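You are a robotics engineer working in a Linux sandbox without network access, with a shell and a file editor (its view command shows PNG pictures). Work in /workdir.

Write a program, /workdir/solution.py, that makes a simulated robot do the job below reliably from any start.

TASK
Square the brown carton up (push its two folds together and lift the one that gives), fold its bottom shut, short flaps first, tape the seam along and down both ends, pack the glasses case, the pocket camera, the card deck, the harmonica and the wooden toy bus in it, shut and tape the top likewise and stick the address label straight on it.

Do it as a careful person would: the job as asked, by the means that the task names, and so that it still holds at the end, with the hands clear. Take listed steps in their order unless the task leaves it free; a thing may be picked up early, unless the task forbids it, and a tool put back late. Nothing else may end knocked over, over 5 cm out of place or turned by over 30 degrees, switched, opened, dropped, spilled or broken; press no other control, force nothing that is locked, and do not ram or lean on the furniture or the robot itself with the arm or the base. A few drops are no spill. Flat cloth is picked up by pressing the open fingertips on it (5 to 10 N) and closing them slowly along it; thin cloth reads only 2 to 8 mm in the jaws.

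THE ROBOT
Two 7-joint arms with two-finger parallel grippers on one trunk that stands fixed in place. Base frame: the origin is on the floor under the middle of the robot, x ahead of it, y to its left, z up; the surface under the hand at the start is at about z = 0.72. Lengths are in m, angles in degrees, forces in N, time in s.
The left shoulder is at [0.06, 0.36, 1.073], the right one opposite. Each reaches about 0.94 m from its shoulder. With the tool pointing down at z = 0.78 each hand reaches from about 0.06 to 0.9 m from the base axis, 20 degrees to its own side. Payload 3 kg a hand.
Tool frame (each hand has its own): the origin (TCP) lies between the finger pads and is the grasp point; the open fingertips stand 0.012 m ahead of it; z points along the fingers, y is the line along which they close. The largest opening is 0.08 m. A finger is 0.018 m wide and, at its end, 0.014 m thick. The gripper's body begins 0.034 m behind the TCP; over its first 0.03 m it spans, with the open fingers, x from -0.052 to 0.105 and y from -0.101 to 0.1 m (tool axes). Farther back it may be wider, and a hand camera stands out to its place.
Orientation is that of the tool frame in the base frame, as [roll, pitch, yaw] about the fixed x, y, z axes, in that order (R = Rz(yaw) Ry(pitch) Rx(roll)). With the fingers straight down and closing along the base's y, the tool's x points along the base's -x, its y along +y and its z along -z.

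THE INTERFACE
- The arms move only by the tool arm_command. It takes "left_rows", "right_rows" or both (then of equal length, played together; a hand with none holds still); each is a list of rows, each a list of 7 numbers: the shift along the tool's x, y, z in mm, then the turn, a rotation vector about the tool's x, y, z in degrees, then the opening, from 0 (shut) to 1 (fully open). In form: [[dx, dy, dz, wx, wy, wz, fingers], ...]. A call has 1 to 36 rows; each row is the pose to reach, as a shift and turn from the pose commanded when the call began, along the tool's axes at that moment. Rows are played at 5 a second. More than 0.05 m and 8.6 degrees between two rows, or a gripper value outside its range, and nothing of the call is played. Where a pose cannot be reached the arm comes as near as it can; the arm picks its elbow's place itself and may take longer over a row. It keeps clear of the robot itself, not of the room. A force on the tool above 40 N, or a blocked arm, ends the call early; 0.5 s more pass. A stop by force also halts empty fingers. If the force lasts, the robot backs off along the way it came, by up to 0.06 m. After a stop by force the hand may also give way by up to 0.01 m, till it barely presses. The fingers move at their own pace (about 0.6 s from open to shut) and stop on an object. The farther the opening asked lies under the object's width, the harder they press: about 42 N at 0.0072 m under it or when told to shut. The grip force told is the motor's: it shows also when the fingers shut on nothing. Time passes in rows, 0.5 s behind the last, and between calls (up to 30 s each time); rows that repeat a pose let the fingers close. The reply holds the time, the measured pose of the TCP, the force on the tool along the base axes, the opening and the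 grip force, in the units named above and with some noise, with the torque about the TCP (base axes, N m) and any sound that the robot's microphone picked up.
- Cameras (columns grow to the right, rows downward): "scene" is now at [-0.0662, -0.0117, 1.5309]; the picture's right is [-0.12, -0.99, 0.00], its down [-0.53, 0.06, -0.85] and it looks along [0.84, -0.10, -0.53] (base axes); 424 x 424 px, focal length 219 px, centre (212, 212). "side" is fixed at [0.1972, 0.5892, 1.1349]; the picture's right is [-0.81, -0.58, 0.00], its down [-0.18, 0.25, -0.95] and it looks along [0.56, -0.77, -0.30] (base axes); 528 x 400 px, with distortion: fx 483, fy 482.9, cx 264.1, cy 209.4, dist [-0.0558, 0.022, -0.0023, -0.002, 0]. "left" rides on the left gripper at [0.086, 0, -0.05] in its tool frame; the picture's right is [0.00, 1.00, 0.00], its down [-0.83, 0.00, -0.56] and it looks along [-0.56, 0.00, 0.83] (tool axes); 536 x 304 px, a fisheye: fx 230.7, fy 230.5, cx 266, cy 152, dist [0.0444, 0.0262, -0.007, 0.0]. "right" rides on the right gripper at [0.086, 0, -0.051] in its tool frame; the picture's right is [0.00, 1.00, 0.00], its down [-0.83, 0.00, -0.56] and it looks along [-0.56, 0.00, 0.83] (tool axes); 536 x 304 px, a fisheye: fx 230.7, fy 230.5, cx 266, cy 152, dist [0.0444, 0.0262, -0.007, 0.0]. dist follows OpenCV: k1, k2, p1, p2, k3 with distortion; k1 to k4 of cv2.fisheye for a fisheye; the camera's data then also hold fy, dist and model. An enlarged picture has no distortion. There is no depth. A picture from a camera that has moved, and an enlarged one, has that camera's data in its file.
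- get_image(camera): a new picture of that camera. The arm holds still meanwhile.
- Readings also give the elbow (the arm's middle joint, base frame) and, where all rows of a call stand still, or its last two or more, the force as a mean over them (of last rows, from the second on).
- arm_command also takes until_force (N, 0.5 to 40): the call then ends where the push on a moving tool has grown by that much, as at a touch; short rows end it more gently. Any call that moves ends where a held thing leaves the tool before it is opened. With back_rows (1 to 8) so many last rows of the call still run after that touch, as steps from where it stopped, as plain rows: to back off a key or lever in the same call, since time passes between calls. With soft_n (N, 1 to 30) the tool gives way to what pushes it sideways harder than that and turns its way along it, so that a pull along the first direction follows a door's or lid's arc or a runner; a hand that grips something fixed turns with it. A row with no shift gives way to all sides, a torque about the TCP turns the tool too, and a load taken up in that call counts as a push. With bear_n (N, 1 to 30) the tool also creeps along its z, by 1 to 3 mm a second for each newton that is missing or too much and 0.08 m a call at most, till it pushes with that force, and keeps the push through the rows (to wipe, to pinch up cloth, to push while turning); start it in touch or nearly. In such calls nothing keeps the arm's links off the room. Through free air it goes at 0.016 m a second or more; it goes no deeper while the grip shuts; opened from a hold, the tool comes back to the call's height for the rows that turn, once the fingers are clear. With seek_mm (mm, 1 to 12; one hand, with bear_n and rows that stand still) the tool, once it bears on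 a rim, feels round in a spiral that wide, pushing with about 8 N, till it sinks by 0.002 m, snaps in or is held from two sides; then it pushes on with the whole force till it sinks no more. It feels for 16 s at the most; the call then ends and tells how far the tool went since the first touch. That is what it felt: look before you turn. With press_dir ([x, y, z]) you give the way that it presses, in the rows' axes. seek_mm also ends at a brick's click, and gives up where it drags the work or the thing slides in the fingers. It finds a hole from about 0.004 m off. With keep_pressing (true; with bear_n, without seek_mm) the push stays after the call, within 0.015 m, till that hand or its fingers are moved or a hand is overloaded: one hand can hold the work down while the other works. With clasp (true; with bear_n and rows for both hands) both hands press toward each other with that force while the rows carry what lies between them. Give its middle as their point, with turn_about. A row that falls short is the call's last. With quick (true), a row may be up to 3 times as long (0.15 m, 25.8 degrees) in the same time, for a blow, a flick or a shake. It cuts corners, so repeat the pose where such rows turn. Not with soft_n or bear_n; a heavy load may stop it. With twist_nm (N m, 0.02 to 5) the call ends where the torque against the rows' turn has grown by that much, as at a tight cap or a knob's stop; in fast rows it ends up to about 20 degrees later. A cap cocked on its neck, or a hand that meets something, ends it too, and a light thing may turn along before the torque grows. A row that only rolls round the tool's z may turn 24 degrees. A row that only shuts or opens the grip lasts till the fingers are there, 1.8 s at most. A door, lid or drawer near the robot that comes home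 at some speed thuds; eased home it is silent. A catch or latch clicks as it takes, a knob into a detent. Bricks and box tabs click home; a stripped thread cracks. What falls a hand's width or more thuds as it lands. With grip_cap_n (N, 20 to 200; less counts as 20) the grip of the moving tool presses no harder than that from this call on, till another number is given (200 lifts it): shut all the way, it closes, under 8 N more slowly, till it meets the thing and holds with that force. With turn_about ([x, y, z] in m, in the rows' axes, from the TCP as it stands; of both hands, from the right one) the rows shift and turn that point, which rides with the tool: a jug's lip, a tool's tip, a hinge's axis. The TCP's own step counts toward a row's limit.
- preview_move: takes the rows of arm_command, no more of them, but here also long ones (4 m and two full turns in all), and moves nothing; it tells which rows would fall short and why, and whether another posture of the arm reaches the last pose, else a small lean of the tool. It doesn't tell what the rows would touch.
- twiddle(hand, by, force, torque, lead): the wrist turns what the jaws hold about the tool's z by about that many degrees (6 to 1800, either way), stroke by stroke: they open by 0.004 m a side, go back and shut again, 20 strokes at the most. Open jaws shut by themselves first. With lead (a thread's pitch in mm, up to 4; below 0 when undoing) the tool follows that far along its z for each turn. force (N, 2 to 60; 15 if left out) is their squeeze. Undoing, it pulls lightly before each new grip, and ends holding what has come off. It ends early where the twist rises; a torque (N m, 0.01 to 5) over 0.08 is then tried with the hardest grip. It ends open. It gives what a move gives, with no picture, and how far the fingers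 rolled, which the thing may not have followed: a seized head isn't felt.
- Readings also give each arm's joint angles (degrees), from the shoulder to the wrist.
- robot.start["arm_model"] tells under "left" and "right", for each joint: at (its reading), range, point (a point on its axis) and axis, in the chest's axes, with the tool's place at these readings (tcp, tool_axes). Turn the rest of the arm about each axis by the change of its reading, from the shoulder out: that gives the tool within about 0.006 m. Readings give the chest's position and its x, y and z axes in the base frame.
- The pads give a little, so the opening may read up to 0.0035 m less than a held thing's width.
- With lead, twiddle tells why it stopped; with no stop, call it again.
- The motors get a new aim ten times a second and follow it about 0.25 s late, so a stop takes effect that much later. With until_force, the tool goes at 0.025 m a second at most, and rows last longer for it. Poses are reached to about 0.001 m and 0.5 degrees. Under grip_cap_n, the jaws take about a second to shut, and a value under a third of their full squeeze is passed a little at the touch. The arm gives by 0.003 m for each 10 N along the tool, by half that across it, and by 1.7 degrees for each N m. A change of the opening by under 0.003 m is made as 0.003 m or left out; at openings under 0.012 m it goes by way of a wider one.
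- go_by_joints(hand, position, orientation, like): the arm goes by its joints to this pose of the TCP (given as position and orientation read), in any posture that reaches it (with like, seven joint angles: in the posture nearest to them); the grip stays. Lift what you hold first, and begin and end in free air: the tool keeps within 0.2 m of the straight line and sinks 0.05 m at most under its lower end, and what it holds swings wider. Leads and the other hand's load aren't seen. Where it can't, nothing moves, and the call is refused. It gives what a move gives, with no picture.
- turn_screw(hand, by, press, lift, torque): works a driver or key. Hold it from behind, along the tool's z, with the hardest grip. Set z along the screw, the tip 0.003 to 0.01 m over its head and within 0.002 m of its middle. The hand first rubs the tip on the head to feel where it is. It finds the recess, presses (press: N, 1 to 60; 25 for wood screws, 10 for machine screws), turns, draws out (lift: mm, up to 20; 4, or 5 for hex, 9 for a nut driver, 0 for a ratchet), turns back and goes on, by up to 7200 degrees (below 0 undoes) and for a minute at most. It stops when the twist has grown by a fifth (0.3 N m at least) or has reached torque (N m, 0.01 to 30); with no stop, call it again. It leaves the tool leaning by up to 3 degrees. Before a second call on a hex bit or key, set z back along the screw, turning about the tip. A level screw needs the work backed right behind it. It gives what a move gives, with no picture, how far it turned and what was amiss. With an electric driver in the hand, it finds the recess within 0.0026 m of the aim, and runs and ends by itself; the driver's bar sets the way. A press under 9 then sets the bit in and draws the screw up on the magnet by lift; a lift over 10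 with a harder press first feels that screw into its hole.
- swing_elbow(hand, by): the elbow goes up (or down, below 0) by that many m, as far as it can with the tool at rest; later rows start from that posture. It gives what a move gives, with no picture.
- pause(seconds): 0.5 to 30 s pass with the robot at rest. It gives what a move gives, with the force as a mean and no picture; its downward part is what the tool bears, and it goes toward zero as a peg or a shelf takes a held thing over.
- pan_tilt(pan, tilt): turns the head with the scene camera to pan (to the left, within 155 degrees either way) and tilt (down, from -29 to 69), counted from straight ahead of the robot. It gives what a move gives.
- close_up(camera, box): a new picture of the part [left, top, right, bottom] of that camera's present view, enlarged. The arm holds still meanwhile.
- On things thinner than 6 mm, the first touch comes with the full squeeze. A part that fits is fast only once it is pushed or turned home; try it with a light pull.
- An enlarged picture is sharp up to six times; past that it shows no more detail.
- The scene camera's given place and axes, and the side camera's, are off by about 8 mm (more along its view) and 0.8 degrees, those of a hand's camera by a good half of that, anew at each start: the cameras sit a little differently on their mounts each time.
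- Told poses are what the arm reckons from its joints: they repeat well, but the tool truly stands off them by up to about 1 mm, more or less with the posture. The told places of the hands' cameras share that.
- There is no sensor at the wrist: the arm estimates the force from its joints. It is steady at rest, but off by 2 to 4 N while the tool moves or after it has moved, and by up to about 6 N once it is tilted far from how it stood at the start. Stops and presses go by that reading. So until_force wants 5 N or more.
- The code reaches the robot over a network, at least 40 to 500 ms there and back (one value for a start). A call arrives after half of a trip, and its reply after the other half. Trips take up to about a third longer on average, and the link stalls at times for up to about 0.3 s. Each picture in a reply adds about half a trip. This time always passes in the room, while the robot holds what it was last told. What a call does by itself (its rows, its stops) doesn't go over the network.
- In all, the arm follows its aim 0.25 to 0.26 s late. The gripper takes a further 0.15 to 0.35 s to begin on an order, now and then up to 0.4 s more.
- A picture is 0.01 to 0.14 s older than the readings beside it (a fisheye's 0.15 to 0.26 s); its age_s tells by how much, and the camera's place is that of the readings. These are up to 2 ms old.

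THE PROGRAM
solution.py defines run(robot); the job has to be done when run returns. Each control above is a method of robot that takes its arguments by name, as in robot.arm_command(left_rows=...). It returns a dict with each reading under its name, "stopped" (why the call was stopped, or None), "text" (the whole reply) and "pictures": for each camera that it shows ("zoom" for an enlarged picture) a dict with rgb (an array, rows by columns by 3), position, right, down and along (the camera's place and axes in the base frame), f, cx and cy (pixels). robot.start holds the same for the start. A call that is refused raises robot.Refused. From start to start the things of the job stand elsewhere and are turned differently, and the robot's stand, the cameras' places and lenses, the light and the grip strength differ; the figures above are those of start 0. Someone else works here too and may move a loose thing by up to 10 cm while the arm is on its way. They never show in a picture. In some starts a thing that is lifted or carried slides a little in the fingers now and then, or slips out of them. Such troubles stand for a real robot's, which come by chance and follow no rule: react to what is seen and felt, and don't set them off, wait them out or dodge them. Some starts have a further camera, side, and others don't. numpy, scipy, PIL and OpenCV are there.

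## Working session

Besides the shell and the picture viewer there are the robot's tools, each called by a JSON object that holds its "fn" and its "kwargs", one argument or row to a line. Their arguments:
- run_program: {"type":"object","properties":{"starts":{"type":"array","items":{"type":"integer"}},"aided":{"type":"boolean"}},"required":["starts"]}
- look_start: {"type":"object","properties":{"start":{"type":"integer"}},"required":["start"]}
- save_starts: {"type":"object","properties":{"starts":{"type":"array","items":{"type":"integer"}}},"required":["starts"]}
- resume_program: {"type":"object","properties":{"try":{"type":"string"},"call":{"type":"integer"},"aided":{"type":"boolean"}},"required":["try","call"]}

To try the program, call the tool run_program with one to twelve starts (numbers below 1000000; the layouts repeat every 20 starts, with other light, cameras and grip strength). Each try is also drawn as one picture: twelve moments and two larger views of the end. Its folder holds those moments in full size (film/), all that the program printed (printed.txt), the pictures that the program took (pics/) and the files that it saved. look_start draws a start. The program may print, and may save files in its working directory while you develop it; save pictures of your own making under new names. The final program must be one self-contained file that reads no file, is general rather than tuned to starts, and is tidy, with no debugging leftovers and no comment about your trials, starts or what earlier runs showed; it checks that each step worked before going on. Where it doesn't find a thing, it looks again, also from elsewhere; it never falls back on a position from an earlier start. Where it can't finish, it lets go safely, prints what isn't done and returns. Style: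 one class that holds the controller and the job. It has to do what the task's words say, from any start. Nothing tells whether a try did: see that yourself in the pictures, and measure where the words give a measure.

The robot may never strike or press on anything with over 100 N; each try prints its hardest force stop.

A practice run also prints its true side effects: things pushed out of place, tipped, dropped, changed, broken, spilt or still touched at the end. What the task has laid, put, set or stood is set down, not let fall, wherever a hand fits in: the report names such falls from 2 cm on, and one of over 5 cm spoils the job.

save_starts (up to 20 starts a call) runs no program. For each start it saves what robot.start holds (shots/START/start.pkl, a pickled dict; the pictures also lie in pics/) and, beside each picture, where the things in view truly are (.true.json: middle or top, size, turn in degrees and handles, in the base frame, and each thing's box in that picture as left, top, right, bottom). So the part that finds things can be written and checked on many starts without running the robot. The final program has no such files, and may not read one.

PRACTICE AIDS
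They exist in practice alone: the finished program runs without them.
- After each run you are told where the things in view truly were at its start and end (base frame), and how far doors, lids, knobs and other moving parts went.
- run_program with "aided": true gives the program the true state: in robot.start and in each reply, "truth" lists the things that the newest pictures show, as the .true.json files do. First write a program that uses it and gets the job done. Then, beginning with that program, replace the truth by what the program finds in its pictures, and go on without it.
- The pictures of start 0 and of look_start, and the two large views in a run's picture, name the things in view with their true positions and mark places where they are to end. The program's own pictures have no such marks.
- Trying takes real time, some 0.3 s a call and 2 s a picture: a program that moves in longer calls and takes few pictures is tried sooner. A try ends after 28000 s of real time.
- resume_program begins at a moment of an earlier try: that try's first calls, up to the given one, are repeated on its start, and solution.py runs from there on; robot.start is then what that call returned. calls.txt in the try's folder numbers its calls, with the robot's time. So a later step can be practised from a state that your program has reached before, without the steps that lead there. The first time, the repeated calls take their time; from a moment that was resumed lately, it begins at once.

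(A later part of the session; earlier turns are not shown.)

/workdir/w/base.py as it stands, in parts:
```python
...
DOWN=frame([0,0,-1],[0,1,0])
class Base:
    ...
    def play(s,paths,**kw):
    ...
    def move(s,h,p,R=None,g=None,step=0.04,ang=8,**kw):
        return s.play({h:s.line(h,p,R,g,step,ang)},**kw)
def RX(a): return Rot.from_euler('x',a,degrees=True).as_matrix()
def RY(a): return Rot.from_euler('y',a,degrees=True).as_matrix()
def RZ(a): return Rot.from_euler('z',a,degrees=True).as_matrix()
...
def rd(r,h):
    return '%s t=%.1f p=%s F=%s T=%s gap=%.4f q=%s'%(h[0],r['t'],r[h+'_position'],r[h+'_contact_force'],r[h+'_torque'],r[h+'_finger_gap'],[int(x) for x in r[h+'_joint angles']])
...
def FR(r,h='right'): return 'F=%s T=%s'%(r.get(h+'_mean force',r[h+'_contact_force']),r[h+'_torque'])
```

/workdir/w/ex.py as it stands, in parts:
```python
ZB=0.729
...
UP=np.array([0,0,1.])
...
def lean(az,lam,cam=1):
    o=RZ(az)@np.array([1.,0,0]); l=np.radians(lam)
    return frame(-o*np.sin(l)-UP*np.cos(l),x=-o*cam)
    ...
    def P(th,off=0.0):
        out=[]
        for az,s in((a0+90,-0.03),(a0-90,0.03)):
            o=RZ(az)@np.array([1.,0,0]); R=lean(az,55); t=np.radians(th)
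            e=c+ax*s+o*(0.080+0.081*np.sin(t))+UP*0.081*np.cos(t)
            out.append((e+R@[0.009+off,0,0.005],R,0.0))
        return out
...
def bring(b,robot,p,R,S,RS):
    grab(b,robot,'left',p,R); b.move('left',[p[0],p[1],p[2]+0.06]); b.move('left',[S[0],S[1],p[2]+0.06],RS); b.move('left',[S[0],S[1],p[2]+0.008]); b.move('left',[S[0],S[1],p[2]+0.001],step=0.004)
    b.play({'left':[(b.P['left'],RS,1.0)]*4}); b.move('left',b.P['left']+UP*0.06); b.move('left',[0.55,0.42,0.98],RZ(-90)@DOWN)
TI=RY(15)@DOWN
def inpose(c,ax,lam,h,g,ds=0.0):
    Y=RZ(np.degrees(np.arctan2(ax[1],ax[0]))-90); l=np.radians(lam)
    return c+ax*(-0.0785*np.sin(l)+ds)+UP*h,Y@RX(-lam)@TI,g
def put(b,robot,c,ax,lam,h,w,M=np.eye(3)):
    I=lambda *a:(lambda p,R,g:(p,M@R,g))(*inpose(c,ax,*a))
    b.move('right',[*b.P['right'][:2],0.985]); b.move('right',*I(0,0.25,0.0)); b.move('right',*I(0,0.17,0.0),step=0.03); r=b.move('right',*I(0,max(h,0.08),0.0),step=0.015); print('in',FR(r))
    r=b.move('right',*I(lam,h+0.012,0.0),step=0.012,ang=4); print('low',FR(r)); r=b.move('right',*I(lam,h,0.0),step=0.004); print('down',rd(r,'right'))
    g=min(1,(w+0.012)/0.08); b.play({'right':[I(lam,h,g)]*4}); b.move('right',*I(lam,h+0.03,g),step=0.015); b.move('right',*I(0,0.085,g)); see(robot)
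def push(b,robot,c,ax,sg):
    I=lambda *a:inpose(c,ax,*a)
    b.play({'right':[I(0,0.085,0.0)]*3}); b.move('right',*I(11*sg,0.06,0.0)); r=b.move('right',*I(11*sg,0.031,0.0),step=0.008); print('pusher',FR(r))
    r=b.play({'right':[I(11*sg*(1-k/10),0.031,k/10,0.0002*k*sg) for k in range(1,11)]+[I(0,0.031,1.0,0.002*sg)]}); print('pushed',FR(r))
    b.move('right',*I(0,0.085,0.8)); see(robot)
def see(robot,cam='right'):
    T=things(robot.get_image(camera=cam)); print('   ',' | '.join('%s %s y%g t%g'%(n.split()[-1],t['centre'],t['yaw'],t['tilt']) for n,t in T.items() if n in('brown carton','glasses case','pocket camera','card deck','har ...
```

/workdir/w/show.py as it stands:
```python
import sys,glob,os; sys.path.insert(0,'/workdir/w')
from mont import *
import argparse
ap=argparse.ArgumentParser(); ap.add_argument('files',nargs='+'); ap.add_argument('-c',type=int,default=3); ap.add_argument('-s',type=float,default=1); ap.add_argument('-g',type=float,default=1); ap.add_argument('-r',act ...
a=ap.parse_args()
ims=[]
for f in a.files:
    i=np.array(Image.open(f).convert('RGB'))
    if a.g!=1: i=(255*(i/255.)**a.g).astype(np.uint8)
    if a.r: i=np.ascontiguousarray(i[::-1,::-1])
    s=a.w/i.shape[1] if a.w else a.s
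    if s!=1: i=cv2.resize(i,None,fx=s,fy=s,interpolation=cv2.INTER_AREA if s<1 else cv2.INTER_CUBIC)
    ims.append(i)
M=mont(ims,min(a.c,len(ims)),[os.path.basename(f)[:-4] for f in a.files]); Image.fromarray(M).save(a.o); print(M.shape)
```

{"fn": "resume_program", "kwargs": {
  "try": "049_start1",
  "call": 167,
  "aided": true
}}

```text
start 1: the program ran to its end; ended at 328 s after 13 calls; force stops 0; side effects: left camera is still touched; picture: runs/050_start1/film.png
truly, at the start (base frame, m): brown carton middle [0.705, -0.11, 0.731], turned -90.0 degrees; glasses case middle [0.87, 0.12, 0.746], turned -90.0 degrees; brown carton inside top [0.66, -0.11, 0.812], turned -90.0 degrees; pocket camera middle [0.77, 0.195, 0.743], turned -90.0 degrees; card deck middle [0.77, 0.074, 0.738], turned -90.0 degrees; harmonica middle [0.66, 0.12, 0.739], turned -90.0 degrees; wooden toy bus middle [0.695, -0.465, 0.746], turned -90.0 degrees; address label middle [0.825, -0.475, 0.804], turned -90.0 degrees; brown carton back bottom flap middle [0.614, -0.27, 0.74], turned to 0.0 degrees (shut 90.0, open 0.0); brown carton front bottom flap middle [0.614, -0.11, 0.731], turned to 0.0 degrees (shut 90.0, open 0.0); brown carton left bottom flap middle [0.618, -0.08, 0.737], turned to 0.0 degrees (shut 90.0, open 0.0); brown carton back wall middle [0.705, -0.27, 0.74], turned to 178.0 degrees (shut 90.0, open 0.0); brown carton left wall middle [0.705, -0.08, 0.737], turned to 2.0 degrees (shut 90.0, open 0.0); green work board middle [0.735, -0.21, 0.724], turned -90.0 degrees; brown carton back top flap middle [0.796, -0.27, 0.74], turned to 0.0 degrees (shut 90.0, open 0.0); brown carton left top flap middle [0.792, -0.08, 0.737],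 turned to 0.0 degrees (shut 90.0, open 0.0)
truly, at the end (base frame, m): brown carton middle [0.602, -0.22, 0.781], turned 92.0 degrees; glasses case middle [0.87, 0.12, 0.746], turned -90.0 degrees; pocket camera middle [0.59, 0.089, 0.761], turned -90.0 degrees; card deck middle [0.77, 0.074, 0.738], turned -90.0 degrees; harmonica middle [0.66, 0.12, 0.739], turned -90.0 degrees; address label middle [0.825, -0.475, 0.804], turned -90.0 degrees; brown carton right wall middle [0.68, -0.108, 0.781], turned to 92.0 degrees (shut 90.0, open 0.0); brown carton right top flap middle [0.68, -0.108, 0.869], turned to 0.5 degrees (shut 90.0, open 0.0); brown carton front top flap middle [0.578, -0.221, 0.865], turned to -36.1 degrees (shut 90.0, open 0.0); green work board middle [0.735, -0.21, 0.724], turned -90.0 degrees; small soap dish middle [0.785, 0.43, 0.732], turned -90.0 degrees; round guest soap middle [0.775, 0.51, 0.73], turned -90.0 degrees; brown carton back wall middle [0.766, -0.219, 0.781], turned to 88.0 degrees (shut 90.0, open 0.0); cotton pad jar middle [0.785, 0.59, 0.751], turned -90.0 degrees; brown carton back top flap middle [0.79, -0.218, 0.865], turned to -36.3 degrees (shut 90.0, open 0.0); brown carton left bottom flap middle [0.689, -0.291, 0.735], turned to 89.9 degrees (shut 90.0, open 0.0)
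truly, parts that move: brown carton back bottom flap turns from 90 (shut) to 0 (open) degrees: 0 at the start, 0 to 90.2 on the way, 90.2 at the end; brown carton front bottom flap turns from 90 (shut) to 0 (open) degrees: 0 at the start, 0 to 90.2 on the way, 90.2 at the end; brown carton left bottom flap turns from 90 (shut) to 0 (open) degrees: 0 at the start, 0 to 89.9 on the way, 89.9 at the end; brown carton back wall turns from 90 (shut) to 0 (open) degrees: 178 at the start, 88 to 178 on the way, 88 at the end; brown carton left wall turns from 90 (shut) to 0 (open) degrees: 2 at the start, 2 to 92 on the way, 92 at the end; brown carton back top flap turns from 90 (shut) to 0 (open) degrees: 0 at the start, -36.3 to 0 on the way, -36.3 at the end; brown carton left top flap turns from 90 (shut) to 0 (open) degrees: 0 at the start, -0.2 to 0 on the way, -0.2 at the end; brown carton front top flap turns from 90 (shut) to 0 (open) degrees: -36.1 at the start, -36.1 to -36.1 on the way, -36.1 at the end
0894, 0.7493]
right_orientation: [179.9, -15.2, 90.2]
right_contact_force: [1.4, -0.7, 1.6]
right_mean force: [1.3, -0.41, 1.55]
right_torque: [-0.06, 0.11, 0.09]
right_finger_gap: 0.055
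right_gripper_force: 17.6
right_joint angles: [45.7, 50.4, -6.6, 95.0, 35.2, 29.0, 101.6]
right_elbow: [0.273, -0.155, 1.2111]
right joints allow a turn about the tool's z of: [20.0, -360.0]
chest position: [0.0001, 0.0001, 1.073]
chest axes: [[1.0, 0.0, 0.0], [0.0, 1.0, 0.0], [0.0, 0.0, 1.0]]
head pan, tilt: [-10.1, 45.1]
r t=324.2 p=[0.5898, 0.0894, 0.7493] F=[1.4, -0.7, 1.6] T=[-0.06, 0.11, 0.09] gap=0.0550 q=[45, 50, -6, 95, 35, 29, 101] 17.6
    carton [0.602, -0.22, 0.781] y92 t90 | case [0.87, 0.12, 0.746] y-90 t0 | camera [0.59, 0.089, 0.743] y-90 t0 | deck [0.77, 0.074, 0.738] y-90 t0 | harmonica [0.66, 0.12, 0.739] y-90 t0 | bus [0.695, -0.465, 0.746] y-90 t0
{'name': 'pocket camera', 'centre': [0.59, 0.089, 0.743], 'size': [0.094, 0.055, 0.028], 'yaw': -90.0, 'tilt': 0, 'foot_top_z': [0.729, 0.757]}
r t=325.4 p=[0.5896, 0.0896, 0.7551] F=[1.8, -0.1, -2.4] T=[0.08, 0.3, 0.03] gap=0.0550 q=[45, 49, -6, 95, 35, 29, 101] 17.4
    carton [0.602, -0.22, 0.781] y92 t90 | case [0.87, 0.12, 0.746] y-90 t0 | camera [0.59, 0.089, 0.749] y-90 t0 | deck [0.77, 0.074, 0.738] y-90 t0 | harmonica [0.66, 0.12, 0.739] y-90 t0 | bus [0.695, -0.465, 0.746] y-90 t0
{'name': 'pocket camera', 'centre': [0.59, 0.089, 0.749], 'size': [0.094, 0.055, 0.028], 'yaw': -90.0, 'tilt': 0, 'foot_top_z': [0.734, 0.763]}
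r t=326.4 p=[0.5897, 0.0895, 0.7613] F=[2.5, -0.9, -1.8] T=[0.05, 0.3, -0.02] gap=0.0550 q=[46, 48, -7, 95, 34, 29, 102] 17.4
    carton [0.602, -0.22, 0.781] y92 t90 | case [0.87, 0.12, 0.746] y-90 t0 | camera [0.59, 0.089, 0.755] y-90 t0 | deck [0.77, 0.074, 0.738] y-90 t0 | harmonica [0.66, 0.12, 0.739] y-90 t0 | bus [0.695, -0.465, 0.746] y-90 t0
{'name': 'pocket camera', 'centre': [0.59, 0.089, 0.755], 'size': [0.094, 0.055, 0.028], 'yaw': -90.0, 'tilt': 0, 'foot_top_z': [0.741, 0.769]}
r t=327.4 p=[0.5896, 0.0895, 0.767] F=[1.0, -1.3, -1.4] T=[-0.03, 0.23, -0.09] gap=0.0550 q=[46, 48, -7, 96, 34, 30, 102] 17.2
    carton [0.602, -0.22, 0.781] y92 t90 | case [0.87, 0.12, 0.746] y-90 t0 | camera [0.59, 0.089, 0.761] y-90 t0 | deck [0.77, 0.074, 0.738] y-90 t0 | harmonica [0.66, 0.12, 0.739] y-90 t0 | bus [0.695, -0.465, 0.746] y-90 t0
{'name': 'pocket camera', 'centre': [0.59, 0.089, 0.761], 'size': [0.094, 0.055, 0.028], 'yaw': -90.0, 'tilt': 0, 'foot_top_z': [0.747, 0.775]}
```

```bash
cd /workdir; cat >> w/ex.py <<'EOF'
def grab2(b,robot,h,name,z,Rf,g=1.0,over=None):
    for k in range(3):
        t=see(robot,h)[name]; p=np.array([*t['centre'][:2],z]); R=Rf(t['yaw']%180-90)
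        b.move(h,[p[0],p[1],max(min(b.P[h][2],p[2]+0.12),p[2]+0.06)],R,g); b.move(h,p+UP*0.025); b.move(h,p,step=0.01); f0=b.last
        b.play({h:[(p,R,0.0)]*7},grip_cap_n=20); w=b.last[h+'_finger_gap']
        b.go_on=1; r=b.move(h,p+UP*0.05,step=0.0126); b.go_on=0; print('grab',name,FR(f0,h),w,r[h+'_finger_gap'],r['stopped'])
        if not r['stopped']: return p,R
        b.move(h,p+UP*0.15,R,g)
    raise SystemExit('no grasp')
EOF
cat w/base.py w/ex.py > solution.py; cat >> solution.py <<'EOF'
def run(robot):
    b=Base(robot); c=np.array([0.684,-0.2195,0.7365]); ax=RZ(92)@np.array([1.,0,0])
    S=np.array([0.59,0.09]); RL=RZ(-90)@DOWN; RS=RZ(-90)@TI
    def take(n,z):
        b.move('right',[S[0],S[1],0.98],RS,1.0); grab2(b,robot,'right',n,z,lambda a:RZ(a)@RS)
    out=lambda:b.move('right',*inpose(c,ax,0,0.25,0.8),step=0.025)
    take('pocket camera',0.748); put(b,robot,c,ax,-25,0.031,0.055); push(b,robot,c,ax,1); out()
    b.move('right',[0.66,-0.465,0.98],RZ(90)@TI); grab2(b,robot,'right','wooden toy bus',0.758,lambda a:RY(-19)@RZ(90+a)@TI); b.move('right',[0.66,-0.465,0.87])
    put(b,robot,c,ax,18,0.036,0.039); push(b,robot,c,ax,-1); out()
    bring(b,robot,np.array([0.77,0.074,0.746]),RX(-15)@RL,S,RX(-15)@RL)
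    take('card deck',0.748); put(b,robot,c,ax,0,0.028,0.057); out()
    R=lean(165,47); p=np.array([0.87+0.0174,0.16,0.729+0.045])
    b.move('left',p+[-0.01,0,0.08],R,0.0); b.move('left',p+[0,0,0.015]); print(FR(b.move('left',p,step=0.004),'left')); print(FR(b.move('left',p+[-0.09,0,0],step=0.01),'left'))
    b.move('left',b.P['left']+[0,0,0.1]); b.move('left',[0.72,0.12,0.93],RL,1.0); see(robot,'left')
EOF
```

```text
(no output)
```

{"fn": "resume_program", "kwargs": {
  "try": "049_start1",
  "call": 162,
  "aided": true
}}

```text
start 1: the program ran to its end; ended at 459 s after 87 calls; force stops 0; side effects: none; picture: runs/051_start1/film.png
truly, at the start (base frame, m): brown carton middle [0.705, -0.11, 0.731], turned -90.0 degrees; glasses case middle [0.87, 0.12, 0.746], turned -90.0 degrees; brown carton inside top [0.66, -0.11, 0.812], turned -90.0 degrees; pocket camera middle [0.77, 0.195, 0.743], turned -90.0 degrees; card deck middle [0.77, 0.074, 0.738], turned -90.0 degrees; harmonica middle [0.66, 0.12, 0.739], turned -90.0 degrees; wooden toy bus middle [0.695, -0.465, 0.746], turned -90.0 degrees; address label middle [0.825, -0.475, 0.804], turned -90.0 degrees; brown carton back bottom flap middle [0.614, -0.27, 0.74], turned to 0.0 degrees (shut 90.0, open 0.0); brown carton front bottom flap middle [0.614, -0.11, 0.731], turned to 0.0 degrees (shut 90.0, open 0.0); brown carton left bottom flap middle [0.618, -0.08, 0.737], turned to 0.0 degrees (shut 90.0, open 0.0); brown carton back wall middle [0.705, -0.27, 0.74], turned to 178.0 degrees (shut 90.0, open 0.0); brown carton left wall middle [0.705, -0.08, 0.737], turned to 2.0 degrees (shut 90.0, open 0.0); green work board middle [0.735, -0.21, 0.724], turned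 -90.0 degrees; brown carton back top flap middle [0.796, -0.27, 0.74], turned to 0.0 degrees (shut 90.0, open 0.0); brown carton left top flap middle [0.792, -0.08, 0.737], turned to 0.0 degrees (shut 90.0, open 0.0)
truly, at the end (base frame, m): brown carton middle [0.603, -0.226, 0.781], turned 92.0 degrees; glasses case middle [0.87, 0.12, 0.746], turned -90.0 degrees; brown carton inside top [0.685, -0.223, 0.737], turned 92.0 degrees; pocket camera middle [0.679, -0.143, 0.75], turned 1.0 degrees; card deck middle [0.684, -0.22, 0.744], turned 2.0 degrees; harmonica middle [0.66, 0.12, 0.739], turned -90.0 degrees; wooden toy bus middle [0.671, -0.296, 0.753], turned 143.0 degrees; address label middle [0.825, -0.475, 0.804], turned -90.0 degrees; brown carton right top flap middle [0.68, -0.113, 0.869], turned to -1.2 degrees (shut 90.0, open 0.0); brown carton front top flap middle [0.579, -0.227, 0.865], turned to -36.1 degrees (shut 90.0, open 0.0); brown carton back top flap middle [0.791, -0.224, 0.865], turned to -36.1 degrees (shut 90.0, open 0.0); brown carton left top flap middle [0.69, -0.337, 0.869], turned to -0.2 degrees (shut 90.0, open 0.0); brown carton back wall middle [0.767, -0.225, 0.781], turned to 88.0 degrees (shut 90.0, open 0.0); brown carton right wall middle [0.68, -0.114, 0.781], turned to 92.0 degrees (shut 90.0, open 0.0); brown carton left wall middle [0.69, -0.337, 0.781], turned to 92.0 degrees (shut 90.0, open 0.0); brown carton front bottom flap middle [0.644, -0.224, 0.731], turned to 90.1 degrees (shut 90.0, open 0.0)
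truly, parts that move: brown carton back bottom flap turns from 90 (shut) to 0 (open) degrees: 0 at the start, 0 to 90.2 on the way, 90.1 at the end; brown carton front bottom flap turns from 90 (shut) to 0 (open) degrees: 0 at the start, 0 to 90.2 on the way, 90.1 at the end; brown carton left bottom flap turns from 90 (shut) to 0 (open) degrees: 0 at the start, 0 to 89.9 on the way, 89.8 at the end; brown carton back wall turns from 90 (shut) to 0 (open) degrees: 178 at the start, 88 to 178 on the way, 88 at the end; brown carton left wall turns from 90 (shut) to 0 (open) degrees: 2 at the start, 2 to 92 on the way, 92 at the end; brown carton back top flap turns from 90 (shut) to 0 (open) degrees: 0 at the start, -36.3 to 0 on the way, -36.1 at the end; brown carton left top flap turns from 90 (shut) to 0 (open) degrees: 0 at the start, -0.2 to 0 on the way, -0.2 at the end; brown carton front top flap turns from 90 (shut) to 0 (open) degrees: -36.1 at the start, -36.1 to -36.1 on the way, -36.1 at the end
, -0.02, 0.11]
    carton [0.602, -0.219, 0.781] y92 t90 | case [0.87, 0.12, 0.746] y-90 t0 | camera [0.68, -0.136, 0.75] y0 t0 | deck [0.77, 0.074, 0.738] y-90 t0 | harmonica [0.66, 0.12, 0.739] y-90 t0 | bus [0.695, -0.465, 0.746] y-90 t0
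    carton [0.602, -0.219, 0.781] y92 t90 | case [0.87, 0.12, 0.746] y-90 t0 | camera [0.68, -0.136, 0.75] y0 t0 | deck [0.77, 0.074, 0.738] y-90 t0 | harmonica [0.66, 0.12, 0.739] y-90 t0 | bus [0.695, -0.465, 0.746] y-90 t0
grab wooden toy bus F=[-0.1, 1.1, 4.0] T=[-0.15, 0.26, -0.04] 0.032 0.032 None
in F=[0.2, -1.4, 1.9] T=[0.06, -0.08, 0.16]
low F=[-0.3, -0.2, 1.2] T=[0.0, -0.02, 0.01]
down r t=375.8 p=[0.6848, -0.2435, 0.7726] F=[0.0, -1.1, 1.8] T=[0.16, -0.02, 0.13] gap=0.0320 q=[28, 51, -18, 87, 0, 61, 14]
    carton [0.602, -0.219, 0.781] y92 t90 | case [0.87, 0.12, 0.746] y-90 t0 | camera [0.68, -0.136, 0.75] y0 t0 | deck [0.77, 0.074, 0.738] y-90 t0 | harmonica [0.66, 0.12, 0.739] y-90 t0 | bus [0.685, -0.252, 0.751] y-179 t6
pusher F=[1.0, -1.0, 2.3] T=[-0.01, 0.11, 0.13]
pushed F=[-0.4, 1.6, 8.1] T=[0.51, 0.16, 0.0]
    carton [0.603, -0.226, 0.781] y92 t90 | case [0.87, 0.12, 0.746] y-90 t0 | camera [0.679, -0.145, 0.75] y0 t0 | deck [0.77, 0.074, 0.738] y-90 t0 | harmonica [0.66, 0.12, 0.739] y-90 t0 | bus [0.671, -0.296, 0.753] y143 t0
grab F=[0.5, -0.1, 0.5] T=[0.07, -0.08, -0.03] F=[0.67, 0.15, 0.26] T=[0.01, -0.07, -0.02] F=[-0.46, 0.19, -1.0] T=[0.05, -0.02, -0.07] 0.0569
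    carton [0.603, -0.226, 0.781] y92 t90 | case [0.87, 0.12, 0.746] y-90 t0 | camera [0.679, -0.145, 0.75] y0 t0 | deck [0.591, 0.089, 0.738] y-90 t0 | harmonica [0.66, 0.12, 0.739] y-90 t0 | bus [0.671, -0.296, 0.753] y143 t0
grab card deck F=[0.9, -1.6, 1.3] T=[0.07, 0.16, 0.22] 0.0569 0.0569 None
in F=[-0.3, -1.0, 0.8] T=[0.01, 0.05, 0.08]
low F=[0.7, -1.2, 1.7] T=[0.07, 0.1, 0.15]
down r t=438.7 p=[0.6839, -0.2192, 0.7652] F=[0.9, -1.1, 1.3] T=[0.07, 0.17, 0.18] gap=0.0569 q=[21, 49, -10, 89, 13, 57, 2]
    carton [0.603, -0.226, 0.781] y92 t90 | case [0.87, 0.12, 0.746] y-90 t0 | camera [0.679, -0.143, 0.75] y1 t0 | deck [0.684, -0.22, 0.744] y2 t4 | harmonica [0.66, 0.12, 0.739] y-90 t0 | bus [0.671, -0.296, 0.753] y143 t0
F=[0.1, 1.7, 7.5] T=[-0.1, -0.31, -0.28]
F=[0.5, 1.0, 0.3] T=[0.05, -0.24, -0.31]
    carton [0.603, -0.226, 0.781] y92 t90 | case [0.87, 0.12, 0.746] y-90 t0 | camera [0.679, -0.143, 0.75] y1 t0 | deck [0.684, -0.22, 0.744] y2 t4 | harmonica [0.66, 0.12, 0.739] y-90 t0 | bus [0.671, -0.296, 0.753] y143 t0
```

```bash
cd /workdir; head -c 1800 runs/051_start1/printed.txt; ls runs/051_start1/pics; python w/show.py $(ls runs/051_start1/pics/*right.png | tail -6) -c 2 -w 536
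```

```text
    carton [0.602, -0.22, 0.781] y92 t90 | case [0.87, 0.12, 0.746] y-90 t0 | camera [0.59, 0.089, 0.743] y-90 t0 | deck [0.77, 0.074, 0.738] y-90 t0 | harmonica [0.66, 0.12, 0.739] y-90 t0 | bus [0.695, -0.465, 0.746] y-90 t0
grab pocket camera F=[0.6, -0.4, 1.5] T=[-0.06, 0.17, 0.08] 0.055 0.055 None
in F=[0.6, -2.1, -0.6] T=[0.2, 0.1, 0.01]
low F=[1.6, -2.0, -1.1] T=[0.21, 0.06, 0.16]
down r t=334.7 p=[0.6831, -0.1862, 0.7679] F=[2.1, -1.3, 1.0] T=[-0.07, 0.29, 0.23] gap=0.0550 q=[7, 49, 2, 90, 28, 57, -15]
    carton [0.602, -0.22, 0.781] y92 t90 | case [0.87, 0.12, 0.746] y-90 t0 | camera [0.681, -0.178, 0.75] y0 t0 | deck [0.77, 0.074, 0.738] y-90 t0 | harmonica [0.66, 0.12, 0.739] y-90 t0 | bus [0.695, -0.465, 0.746] y-90 t0
pusher F=[0.9, -1.4, 2.0] T=[0.21, 0.09, 0.17]
pushed F=[0.3, -2.1, -0.1] T=[0.06, -0.02, 0.11]
    carton [0.602, -0.219, 0.781] y92 t90 | case [0.87, 0.12, 0.746] y-90 t0 | camera [0.68, -0.136, 0.75] y0 t0 | deck [0.77, 0.074, 0.738] y-90 t0 | harmonica [0.66, 0.12, 0.739] y-90 t0 | bus [0.695, -0.465, 0.746] y-90 t0
    carton [0.602, -0.219, 0.781] y92 t90 | case [0.87, 0.12, 0.746] y-90 t0 | camera [0.68, -0.136, 0.75] y0 t0 | deck [0.77, 0.074, 0.738] y-90 t0 | harmonica [0.66, 0.12, 0.739] y-90 t0 | bus [0.695, -0.465, 0.746] y-90 t0
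grab wooden toy bus F=[-0.1, 1.1, 4.0] T=[-0.15, 0.26, -0.04] 0.032 0.032 None
in F=[0.2, -1.4, 1.9] T=[0.06, -0.08, 0.16]
low F=[-0.3, -0.2, 1.2] T=[0.0, -0.02, 0.01]
down r t=375.8 p=[0.6848, -0.2435, 0.7726] F=[0.0, -1.1, 1.8] T=[0.16, -0.02, 0.13] gap=0.0320 q=[28, 51, -18, 87, 0, 61, 14]
    carton [0.602, -0.219, 0.781] y92 t90 | case [0.87, 0.12, 0.746] y-90 t0 | camera [0.68, -0.136, 0.75] y0 t0 | deck [0.77, 0.074, 0.738] y-90 t0 | harmonica [0.66, 0.12, 0.739] y-90 t0 | bus [0.685, -0.252, 0.751200_right.json
200_right.png
216_right.json
216_right.png
223_right.json
223_right.png
226_right.json
226_right.png
243_right.json
243_right.png
250_right.json
250_right.png
267_right.json
267_right.png
283_right.json
283_right.png
292_left.json
292_left.png
(912, 1072, 3)
```

View /workdir/w/v.png

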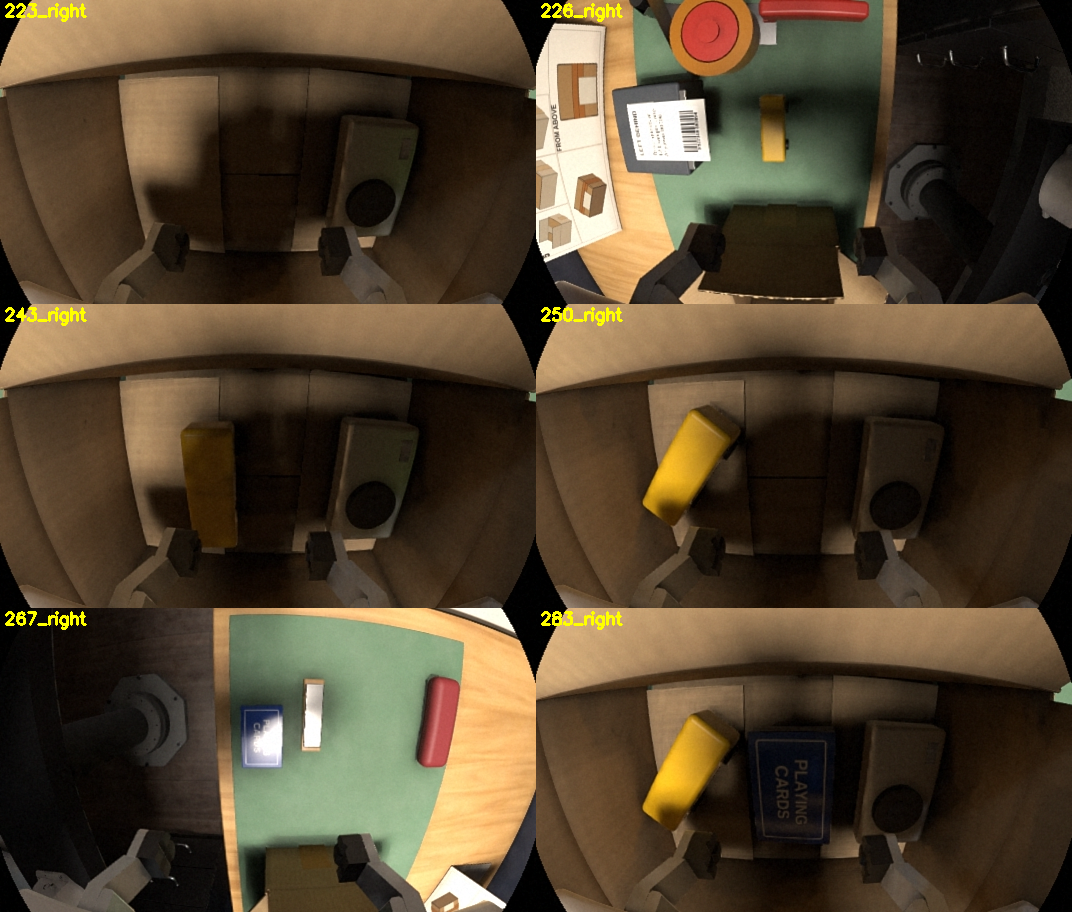

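```bash
cd /workdir
grep -n get_image runs/051_start1/calls.txt | tail -12
cat > w/k5.py <<'EOF'
import numpy as np
exec(open('w/base.py').read())
UP=np.array([0,0,1.])
def wd(p,R,sh):
    z=R[:,2]; d=p-0.2104*z-sh; a=d@z; return np.hypot(np.sqrt(d@d-a*a)-0.088,a)
sh=np.array([.06,.36,1.073])
for c in ([.87,.12],[.893,.082],[.91,.08]):
  print(c)
  for d in (0.02,0.035,0.05):
    for phi in (10,20,28):
      o=[]
      for lam in (0,8):
        for t in (30,45,55):
          R=RZ(phi)@RY(-lam)@RX(-t)@RZ(90)@DOWN
          o.append(wd(np.array([c[0],c[1]+d,.75]),R,sh))
      print(d,phi,np.round(o,3))
print((RZ(20)@RY(-8)@RX(-45)@RZ(90)@DOWN).round(2))
EOF
python w/k5.py
```

```text
147:147 290.3 s get_image
148:148 290.4 s get_image
149:149 290.6 s get_image
164:164 315.1 s get_image
179:179 339.2 s get_image
185:185 349.7 s get_image
188:188 354.8 s get_image
204:204 380.3 s get_image
210:210 390.9 s get_image
226:226 418.9 s get_image
241:241 442.4 s get_image
249:249 458.4 s get_image
[0.87, 0.12]
0.02 10 [0.729 0.724 0.725 0.711 0.709 0.713]
0.02 20 [0.716 0.706 0.704 0.7   0.694 0.694]
0.02 28 [0.707 0.694 0.69  0.693 0.684 0.683]
0.035 10 [0.727 0.723 0.724 0.708 0.707 0.711]
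0.035 20 [0.713 0.704 0.702 0.697 0.692 0.692]
0.035 28 [0.704 0.692 0.688 0.69  0.682 0.68 ]
0.05 10 [0.725 0.721 0.723 0.706 0.706 0.71 ]
0.05 20 [0.711 0.702 0.701 0.695 0.69  0.69 ]
0.05 28 [0.702 0.69  0.686 0.688 0.679 0.678]
[0.893, 0.082]
0.02 10 [0.758 0.752 0.751 0.74  0.737 0.74 ]
0.02 20 [0.745 0.734 0.731 0.73  0.722 0.722]
0.02 28 [0.736 0.723 0.718 0.724 0.714 0.712]
0.035 10 [0.755 0.75  0.75  0.737 0.735 0.737]
0.035 20 [0.742 0.731 0.729 0.727 0.72  0.719]
0.035 28 [0.733 0.72  0.716 0.72  0.71  0.709]
0.05 10 [0.753 0.747 0.748 0.734 0.732 0.736]
0.05 20 [0.739 0.729 0.727 0.723 0.717 0.717]
0.05 28 [0.73  0.717 0.713 0.717 0.707 0.706]
[0.91, 0.08]
0.02 10 [0.775 0.768 0.768 0.757 0.754 0.756]
0.02 20 [0.762 0.751 0.748 0.746 0.739 0.738]
0.02 28 [0.753 0.739 0.735 0.74  0.73  0.728]
0.035 10 [0.772 0.766 0.766 0.754 0.751 0.754]
0.035 20 [0.759 0.748 0.745 0.743 0.736 0.736]
0.035 28 [0.75  0.736 0.732 0.737 0.727 0.725]
0.05 10 [0.77  0.764 0.764 0.751 0.749 0.752]
0.05 20 [0.756 0.746 0.743 0.74  0.733 0.733]
0.05 28 [0.747 0.734 0.73  0.733 0.724 0.722]
[[ 0.15 -0.93  0.33]
 [-0.7  -0.34 -0.63]
 [ 0.7  -0.14 -0.7 ]]
```

```bash
cd /workdir; cat >> w/ex.py <<'EOF'
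def lowest(R,gap):
    P=[[sx*0.009,sy*(gap/2+k),0.012] for sx in(-1,1) for sy in(-1,1) for k in(0,0.014)]+[[sx*0.01,sy*(gap/2+0.024),-0.012] for sx in(-1,1) for sy in(-1,1)]+[[sx*0.02,sy*0.094,-0.034] for sx in(-1,1) for sy in(-1,1)]+[[-0.052,0,-0.045],[0.096,0,-0.05],[0.105,0,-0.068]]
    return -(np.array(P)@R[2]).min()
EOF
cat w/base.py w/ex.py > solution.py; cat >> solution.py <<'EOF'
def run(robot):
    b=Base(robot); c=np.array([0.684,-0.2195,0.7365]); ax=RZ(92)@np.array([1.,0,0])
    S=np.array([0.60,0.09]); RL=RZ(-90)@DOWN; RS=RZ(-90)@TI
    b.move('left',[0.6,0.3,0.98],DOWN)
    R=RZ(24)@RY(-12)@RX(-45)@RZ(90)@DOWN; p=np.array([0.87,0.12+0.045,ZB+0.002+lowest(R,0.08)]); print(p)
    b.move('left',p+[-0.03,0.03,0.10],R,1.0); see(robot,'left'); r=b.move('left',p+UP*0.03); r=b.move('left',p,step=0.006); print(rd(r,'left')); see(robot,'left')
    p2=p-UP*(lowest(R,0.08)-lowest(R,0.056))
    r=b.play({'left':[(p,R,0.72)]*3+[(p2,R,0.72)]*2}); print(rd(r,'left')); see(robot,'left')
    r=b.play({'left':[(p2,R,0.0)]*6},grip_cap_n=20); print(rd(r,'left')); see(robot,'left')
    b.go_on=1; r=b.move('left',p2+UP*0.035,step=0.01); print(rd(r,'left')); see(robot,'left')
    M=RZ(-24); r=b.move('left',[S[0],S[1]+0.045,p2[2]+0.035],M@R); print(rd(r,'left')); see(robot,'left')
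    r=b.move('left',[S[0],S[1]+0.045,p2[2]+0.002],step=0.008); b.play({'left':[(b.P['left'],b.R['left'],0.72)]*3+[(b.P['left']+UP*0.005,b.R['left'],1.0)]*2}); b.move('left',b.P['left']+UP*0.08); see(robot,'left'); b.move('left',[0.55,0.42,0.98],DOWN)
    b.go_on=0
    def take(n,z):
        b.move('right',[S[0],S[1],0.98],RS,1.0); grab2(b,robot,'right',n,z,lambda a:RZ(a)@RS)
    out=lambda:b.move('right',*inpose(c,ax,0,0.25,0.8),step=0.025)
    take('glasses case',0.752); put(b,robot,c,ax,25,0.034,0.054); push(b,robot,c,ax,-1); out()
    bring(b,robot,np.array([0.77,0.074,0.746]),RX(-15)@RZ(90)@DOWN,S,RX(-15)@RZ(90)@DOWN)
    take('card deck',0.748); put(b,robot,c,ax,0,0.022,0.057); out()
    b.move('right',[0.66,-0.465,0.98],RZ(90)@TI); grab2(b,robot,'right','wooden toy bus',0.758,lambda a:RY(-19)@RZ(90+a)@TI); b.move('right',[0.66,-0.465,0.87])
    put(b,robot,c,ax,3,0.052,0.039); out()
    take('harmonica',0.747); put(b,robot,c,ax,0,0.073,0.027); out()
EOF
```

```text
(no output)
```

{"fn": "resume_program", "kwargs": {
  "try": "051_start1",
  "call": 186,
  "aided": true
}}

```text
start 1: the program crashed; ended at 389 s after 25 calls; force stops 1, the hardest at 41 N; side effects: left cards is still touched; picture: runs/052_start1/film.png
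truly, at the start (base frame, m): brown carton middle [0.705, -0.11, 0.731], turned -90.0 degrees; glasses case middle [0.87, 0.12, 0.746], turned -90.0 degrees; brown carton inside top [0.66, -0.11, 0.812], turned -90.0 degrees; pocket camera middle [0.77, 0.195, 0.743], turned -90.0 degrees; card deck middle [0.77, 0.074, 0.738], turned -90.0 degrees; harmonica middle [0.66, 0.12, 0.739], turned -90.0 degrees; wooden toy bus middle [0.695, -0.465, 0.746], turned -90.0 degrees; address label middle [0.825, -0.475, 0.804], turned -90.0 degrees; brown carton back bottom flap middle [0.614, -0.27, 0.74], turned to 0.0 degrees (shut 90.0, open 0.0); brown carton front bottom flap middle [0.614, -0.11, 0.731], turned to 0.0 degrees (shut 90.0, open 0.0); brown carton left bottom flap middle [0.618, -0.08, 0.737], turned to 0.0 degrees (shut 90.0, open 0.0); brown carton back wall middle [0.705, -0.27, 0.74], turned to 178.0 degrees (shut 90.0, open 0.0); brown carton left wall middle [0.705, -0.08, 0.737], turned to 2.0 degrees (shut 90.0, open 0.0); green work board middle [0.735, -0.21, 0.724], turned -90.0 degrees; brown carton back top flap middle [0.796, -0.27, 0.74], turned to 0.0 degrees (shut 90.0, open 0.0); brown carton left top flap middle [0.792, -0.08, 0.737], turned to 0.0 degrees (shut 90.0, open 0.0)
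truly, at the end (base frame, m): brown carton middle [0.602, -0.219, 0.781], turned 92.0 degrees; glasses case middle [0.614, 0.089, 0.762], turned -83.0 degrees; pocket camera middle [0.68, -0.136, 0.75], turned 0.0 degrees; card deck middle [0.556, 0.05, 0.738], turned -90.0 degrees; harmonica middle [0.618, 0.134, 0.739], turned -145.0 degrees; address label middle [0.825, -0.475, 0.804], turned -90.0 degrees; brown carton right wall middle [0.68, -0.107, 0.781], turned to 92.0 degrees (shut 90.0, open 0.0); brown carton right top flap middle [0.68, -0.107, 0.869], turned to 0.5 degrees (shut 90.0, open 0.0); green work board middle [0.735, -0.21, 0.724], turned -90.0 degrees; brown carton front top flap middle [0.578, -0.22, 0.865], turned to -36.1 degrees (shut 90.0, open 0.0); brown carton back wall middle [0.766, -0.218, 0.781], turned to 88.0 degrees (shut 90.0, open 0.0); small soap dish middle [0.785, 0.43, 0.732], turned -90.0 degrees; round guest soap middle [0.775, 0.51, 0.73], turned -90.0 degrees; brown carton back top flap middle [0.79, -0.217, 0.865], turned to -36.2 degrees (shut 90.0, open 0.0); cotton pad jar middle [0.785, 0.59, 0.751], turned -90.0 degrees; brown carton left bottom flap middle [0.688, -0.29, 0.735], turned to 89.9 degrees (shut 90.0, open 0.0)
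truly, parts that move: brown carton back bottom flap turns from 90 (shut) to 0 (open) degrees: 0 at the start, 0 to 90.2 on the way, 90.1 at the end; brown carton front bottom flap turns from 90 (shut) to 0 (open) degrees: 0 at the start, 0 to 90.2 on the way, 90.1 at the end; brown carton left bottom flap turns from 90 (shut) to 0 (open) degrees: 0 at the start, 0 to 89.9 on the way, 89.9 at the end; brown carton back wall turns from 90 (shut) to 0 (open) degrees: 178 at the start, 88 to 178 on the way, 88 at the end; brown carton left wall turns from 90 (shut) to 0 (open) degrees: 2 at the start, 2 to 92 on the way, 92 at the end; brown carton back top flap turns from 90 (shut) to 0 (open) degrees: 0 at the start, -36.3 to 0 on the way, -36.2 at the end; brown carton left top flap turns from 90 (shut) to 0 (open) degrees: 0 at the start, -0.2 to 0 on the way, -0.2 at the end; brown carton front top flap turns from 90 (shut) to 0 (open) degrees: -36.1 at the start, -36.1 to -36.1 on the way, -36.1 at the end
-90 t0
l t=361.6 p=[0.8712, 0.1667, 0.7579] F=[1.2, 0.2, 1.2] T=[0.29, -0.01, -0.21] gap=0.0800 q=[-2, 73, 23, 62, 40, 21, 73]
    carton [0.602, -0.219, 0.781] y92 t90 | case [0.87, 0.12, 0.746] y-90 t0 | camera [0.68, -0.136, 0.75] y0 t0 | deck [0.77, 0.074, 0.738] y-90 t0 | harmonica [0.66, 0.12, 0.739] y-90 t0 | bus [0.695, -0.465, 0.746] y-90 t0
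l t=364.6 p=[0.8716, 0.1669, 0.7578] F=[0.5, 0.1, 6.4] T=[0.2, 0.12, -0.27] gap=0.0581 q=[-2, 73, 23, 61, 39, 22, 73]
    carton [0.602, -0.219, 0.781] y92 t90 | case [0.884, 0.127, 0.748] y-74 t3 | camera [0.68, -0.136, 0.75] y0 t0 | deck [0.77, 0.074, 0.738] y-90 t0 | harmonica [0.66, 0.12, 0.739] y-90 t0 | bus [0.695, -0.465, 0.746] y-90 t0
l t=366.5 p=[0.8716, 0.1669, 0.7578] F=[0.5, 0.1, 6.4] T=[0.19, 0.12, -0.28] gap=0.0581 q=[-2, 73, 23, 61, 39, 22, 73]
    carton [0.602, -0.219, 0.781] y92 t90 | case [0.884, 0.127, 0.748] y-74 t3 | camera [0.68, -0.136, 0.75] y0 t0 | deck [0.77, 0.074, 0.738] y-90 t0 | harmonica [0.66, 0.12, 0.739] y-90 t0 | bus [0.695, -0.465, 0.746] y-90 t0
l t=368.6 p=[0.8716, 0.166, 0.7895] F=[0.6, 0.6, -1.6] T=[0.09, -0.16, -0.36] gap=0.0550 q=[-3, 68, 23, 65, 40, 22, 74]
    carton [0.602, -0.219, 0.781] y92 t90 | case [0.89, 0.129, 0.771] y-65 t12 | camera [0.68, -0.136, 0.75] y0 t0 | deck [0.77, 0.074, 0.738] y-90 t0 | harmonica [0.66, 0.12, 0.739] y-90 t0 | bus [0.695, -0.465, 0.746] y-90 t0
l t=370.8 p=[0.6024, 0.136, 0.7893] F=[1.2, -0.3, 0.0] T=[0.33, 0.03, -0.2] gap=0.0550 q=[-33, 50, 51, 124, 50, 9, 37]
    carton [0.602, -0.219, 0.781] y92 t90 | case [0.605, 0.094, 0.771] y-89 t12 | camera [0.68, -0.136, 0.75] y0 t0 | deck [0.552, 0.049, 0.738] y-90 t0 | harmonica [0.614, 0.133, 0.739] y-148 t0 | bus [0.695, -0.465, 0.746] y-90 t0
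    carton [0.602, -0.219, 0.781] y92 t90 | case [0.611, 0.088, 0.762] y-81 t12 | camera [0.68, -0.136, 0.75] y0 t0 | deck [0.55, 0.049, 0.738] y-91 t0 | harmonica [0.615, 0.131, 0.739] y-147 t0 | bus [0.695, -0.465, 0.746] y-90 t0
    carton [0.602, -0.219, 0.781] y92 t90 | case [0.611, 0.088, 0.762] y-81 t12 | camera [0.68, -0.136, 0.75] y0 t0 | deck [0.55, 0.049, 0.738] y-91 t0 | harmonica [0.615, 0.131, 0.739] y-147 t0 | bus [0.695, -0.465, 0.746] y-90 t0
NOTE stopped in row 1 (right hand): the force on the tool passed its limit at 41 N (the readings are from after the stop); the commanded pose is now the measured one
STOP r t=388.9 p=[0.6116, 0.088, 0.7614] F=[0.1, -1.3, 2.6] T=[-0.05, 0.16, 0.04] gap=0.0605 q=[42, 52, -5, 88, 30, 37, 95]
```

```bash
cd /workdir
cat w/base.py w/ex.py > solution.py; cat >> solution.py <<'EOF'
def run(robot):
    b=Base(robot); c=np.array([0.684,-0.2195,0.7365]); ax=RZ(92)@np.array([1.,0,0])
    S=np.array([0.585,0.09]); RL=RZ(-90)@DOWN; RS=RZ(-90)@TI
    b.move('left',[0.6,0.3,0.98],DOWN)
    R=RZ(24)@RY(-12)@RX(-45)@RZ(90)@DOWN; p=np.array([0.87-0.003,0.12+0.012,ZB+0.003+lowest(R,0.08)]); print(p)
    b.move('left',p+[-0.03,0.03,0.10],R,1.0); r=b.move('left',p+UP*0.03); r=b.move('left',p,step=0.006); print(rd(r,'left')); see(robot,'left')
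    p2=p
    r=b.play({'left':[(p2,R,0.0)]*6},grip_cap_n=20); print(rd(r,'left')); see(robot,'left')
    r=b.move('left',p2+UP*0.06,step=0.01); print(rd(r,'left')); see(robot,'left')
    M=RZ(-24); r=b.move('left',[S[0],S[1]+0.012,p2[2]+0.06],M@R); print(rd(r,'left'))
    r=b.move('left',[S[0],S[1]+0.012,p2[2]+0.001],step=0.008); b.play({'left':[(b.P['left'],b.R['left'],1.0)]*4}); b.move('left',b.P['left']+UP*0.08); b.move('left',[0.55,0.42,0.98],DOWN)
    def take(n,z):
        b.move('right',[S[0],S[1],0.98],RS,1.0); grab2(b,robot,'right',n,z,lambda a:RZ(a)@RS)
    out=lambda:b.move('right',*inpose(c,ax,0,0.25,0.8),step=0.025)
    take('glasses case',0.749); put(b,robot,c,ax,25,0.034,0.054); push(b,robot,c,ax,-1); out()
    bring(b,robot,np.array([0.77,0.074,0.746]),RX(-15)@RZ(90)@DOWN,S,RX(-15)@RZ(90)@DOWN)
    take('card deck',0.748); put(b,robot,c,ax,0,0.022,0.057); out()
    b.move('right',[0.66,-0.465,0.98],RZ(90)@TI); grab2(b,robot,'right','wooden toy bus',0.758,lambda a:RY(-19)@RZ(90+a)@TI); b.move('right',[0.66,-0.465,0.87])
    put(b,robot,c,ax,3,0.052,0.039); out()
    take('harmonica',0.747); put(b,robot,c,ax,0,0.073,0.027); out()
EOF
```

```text
(no output)
```

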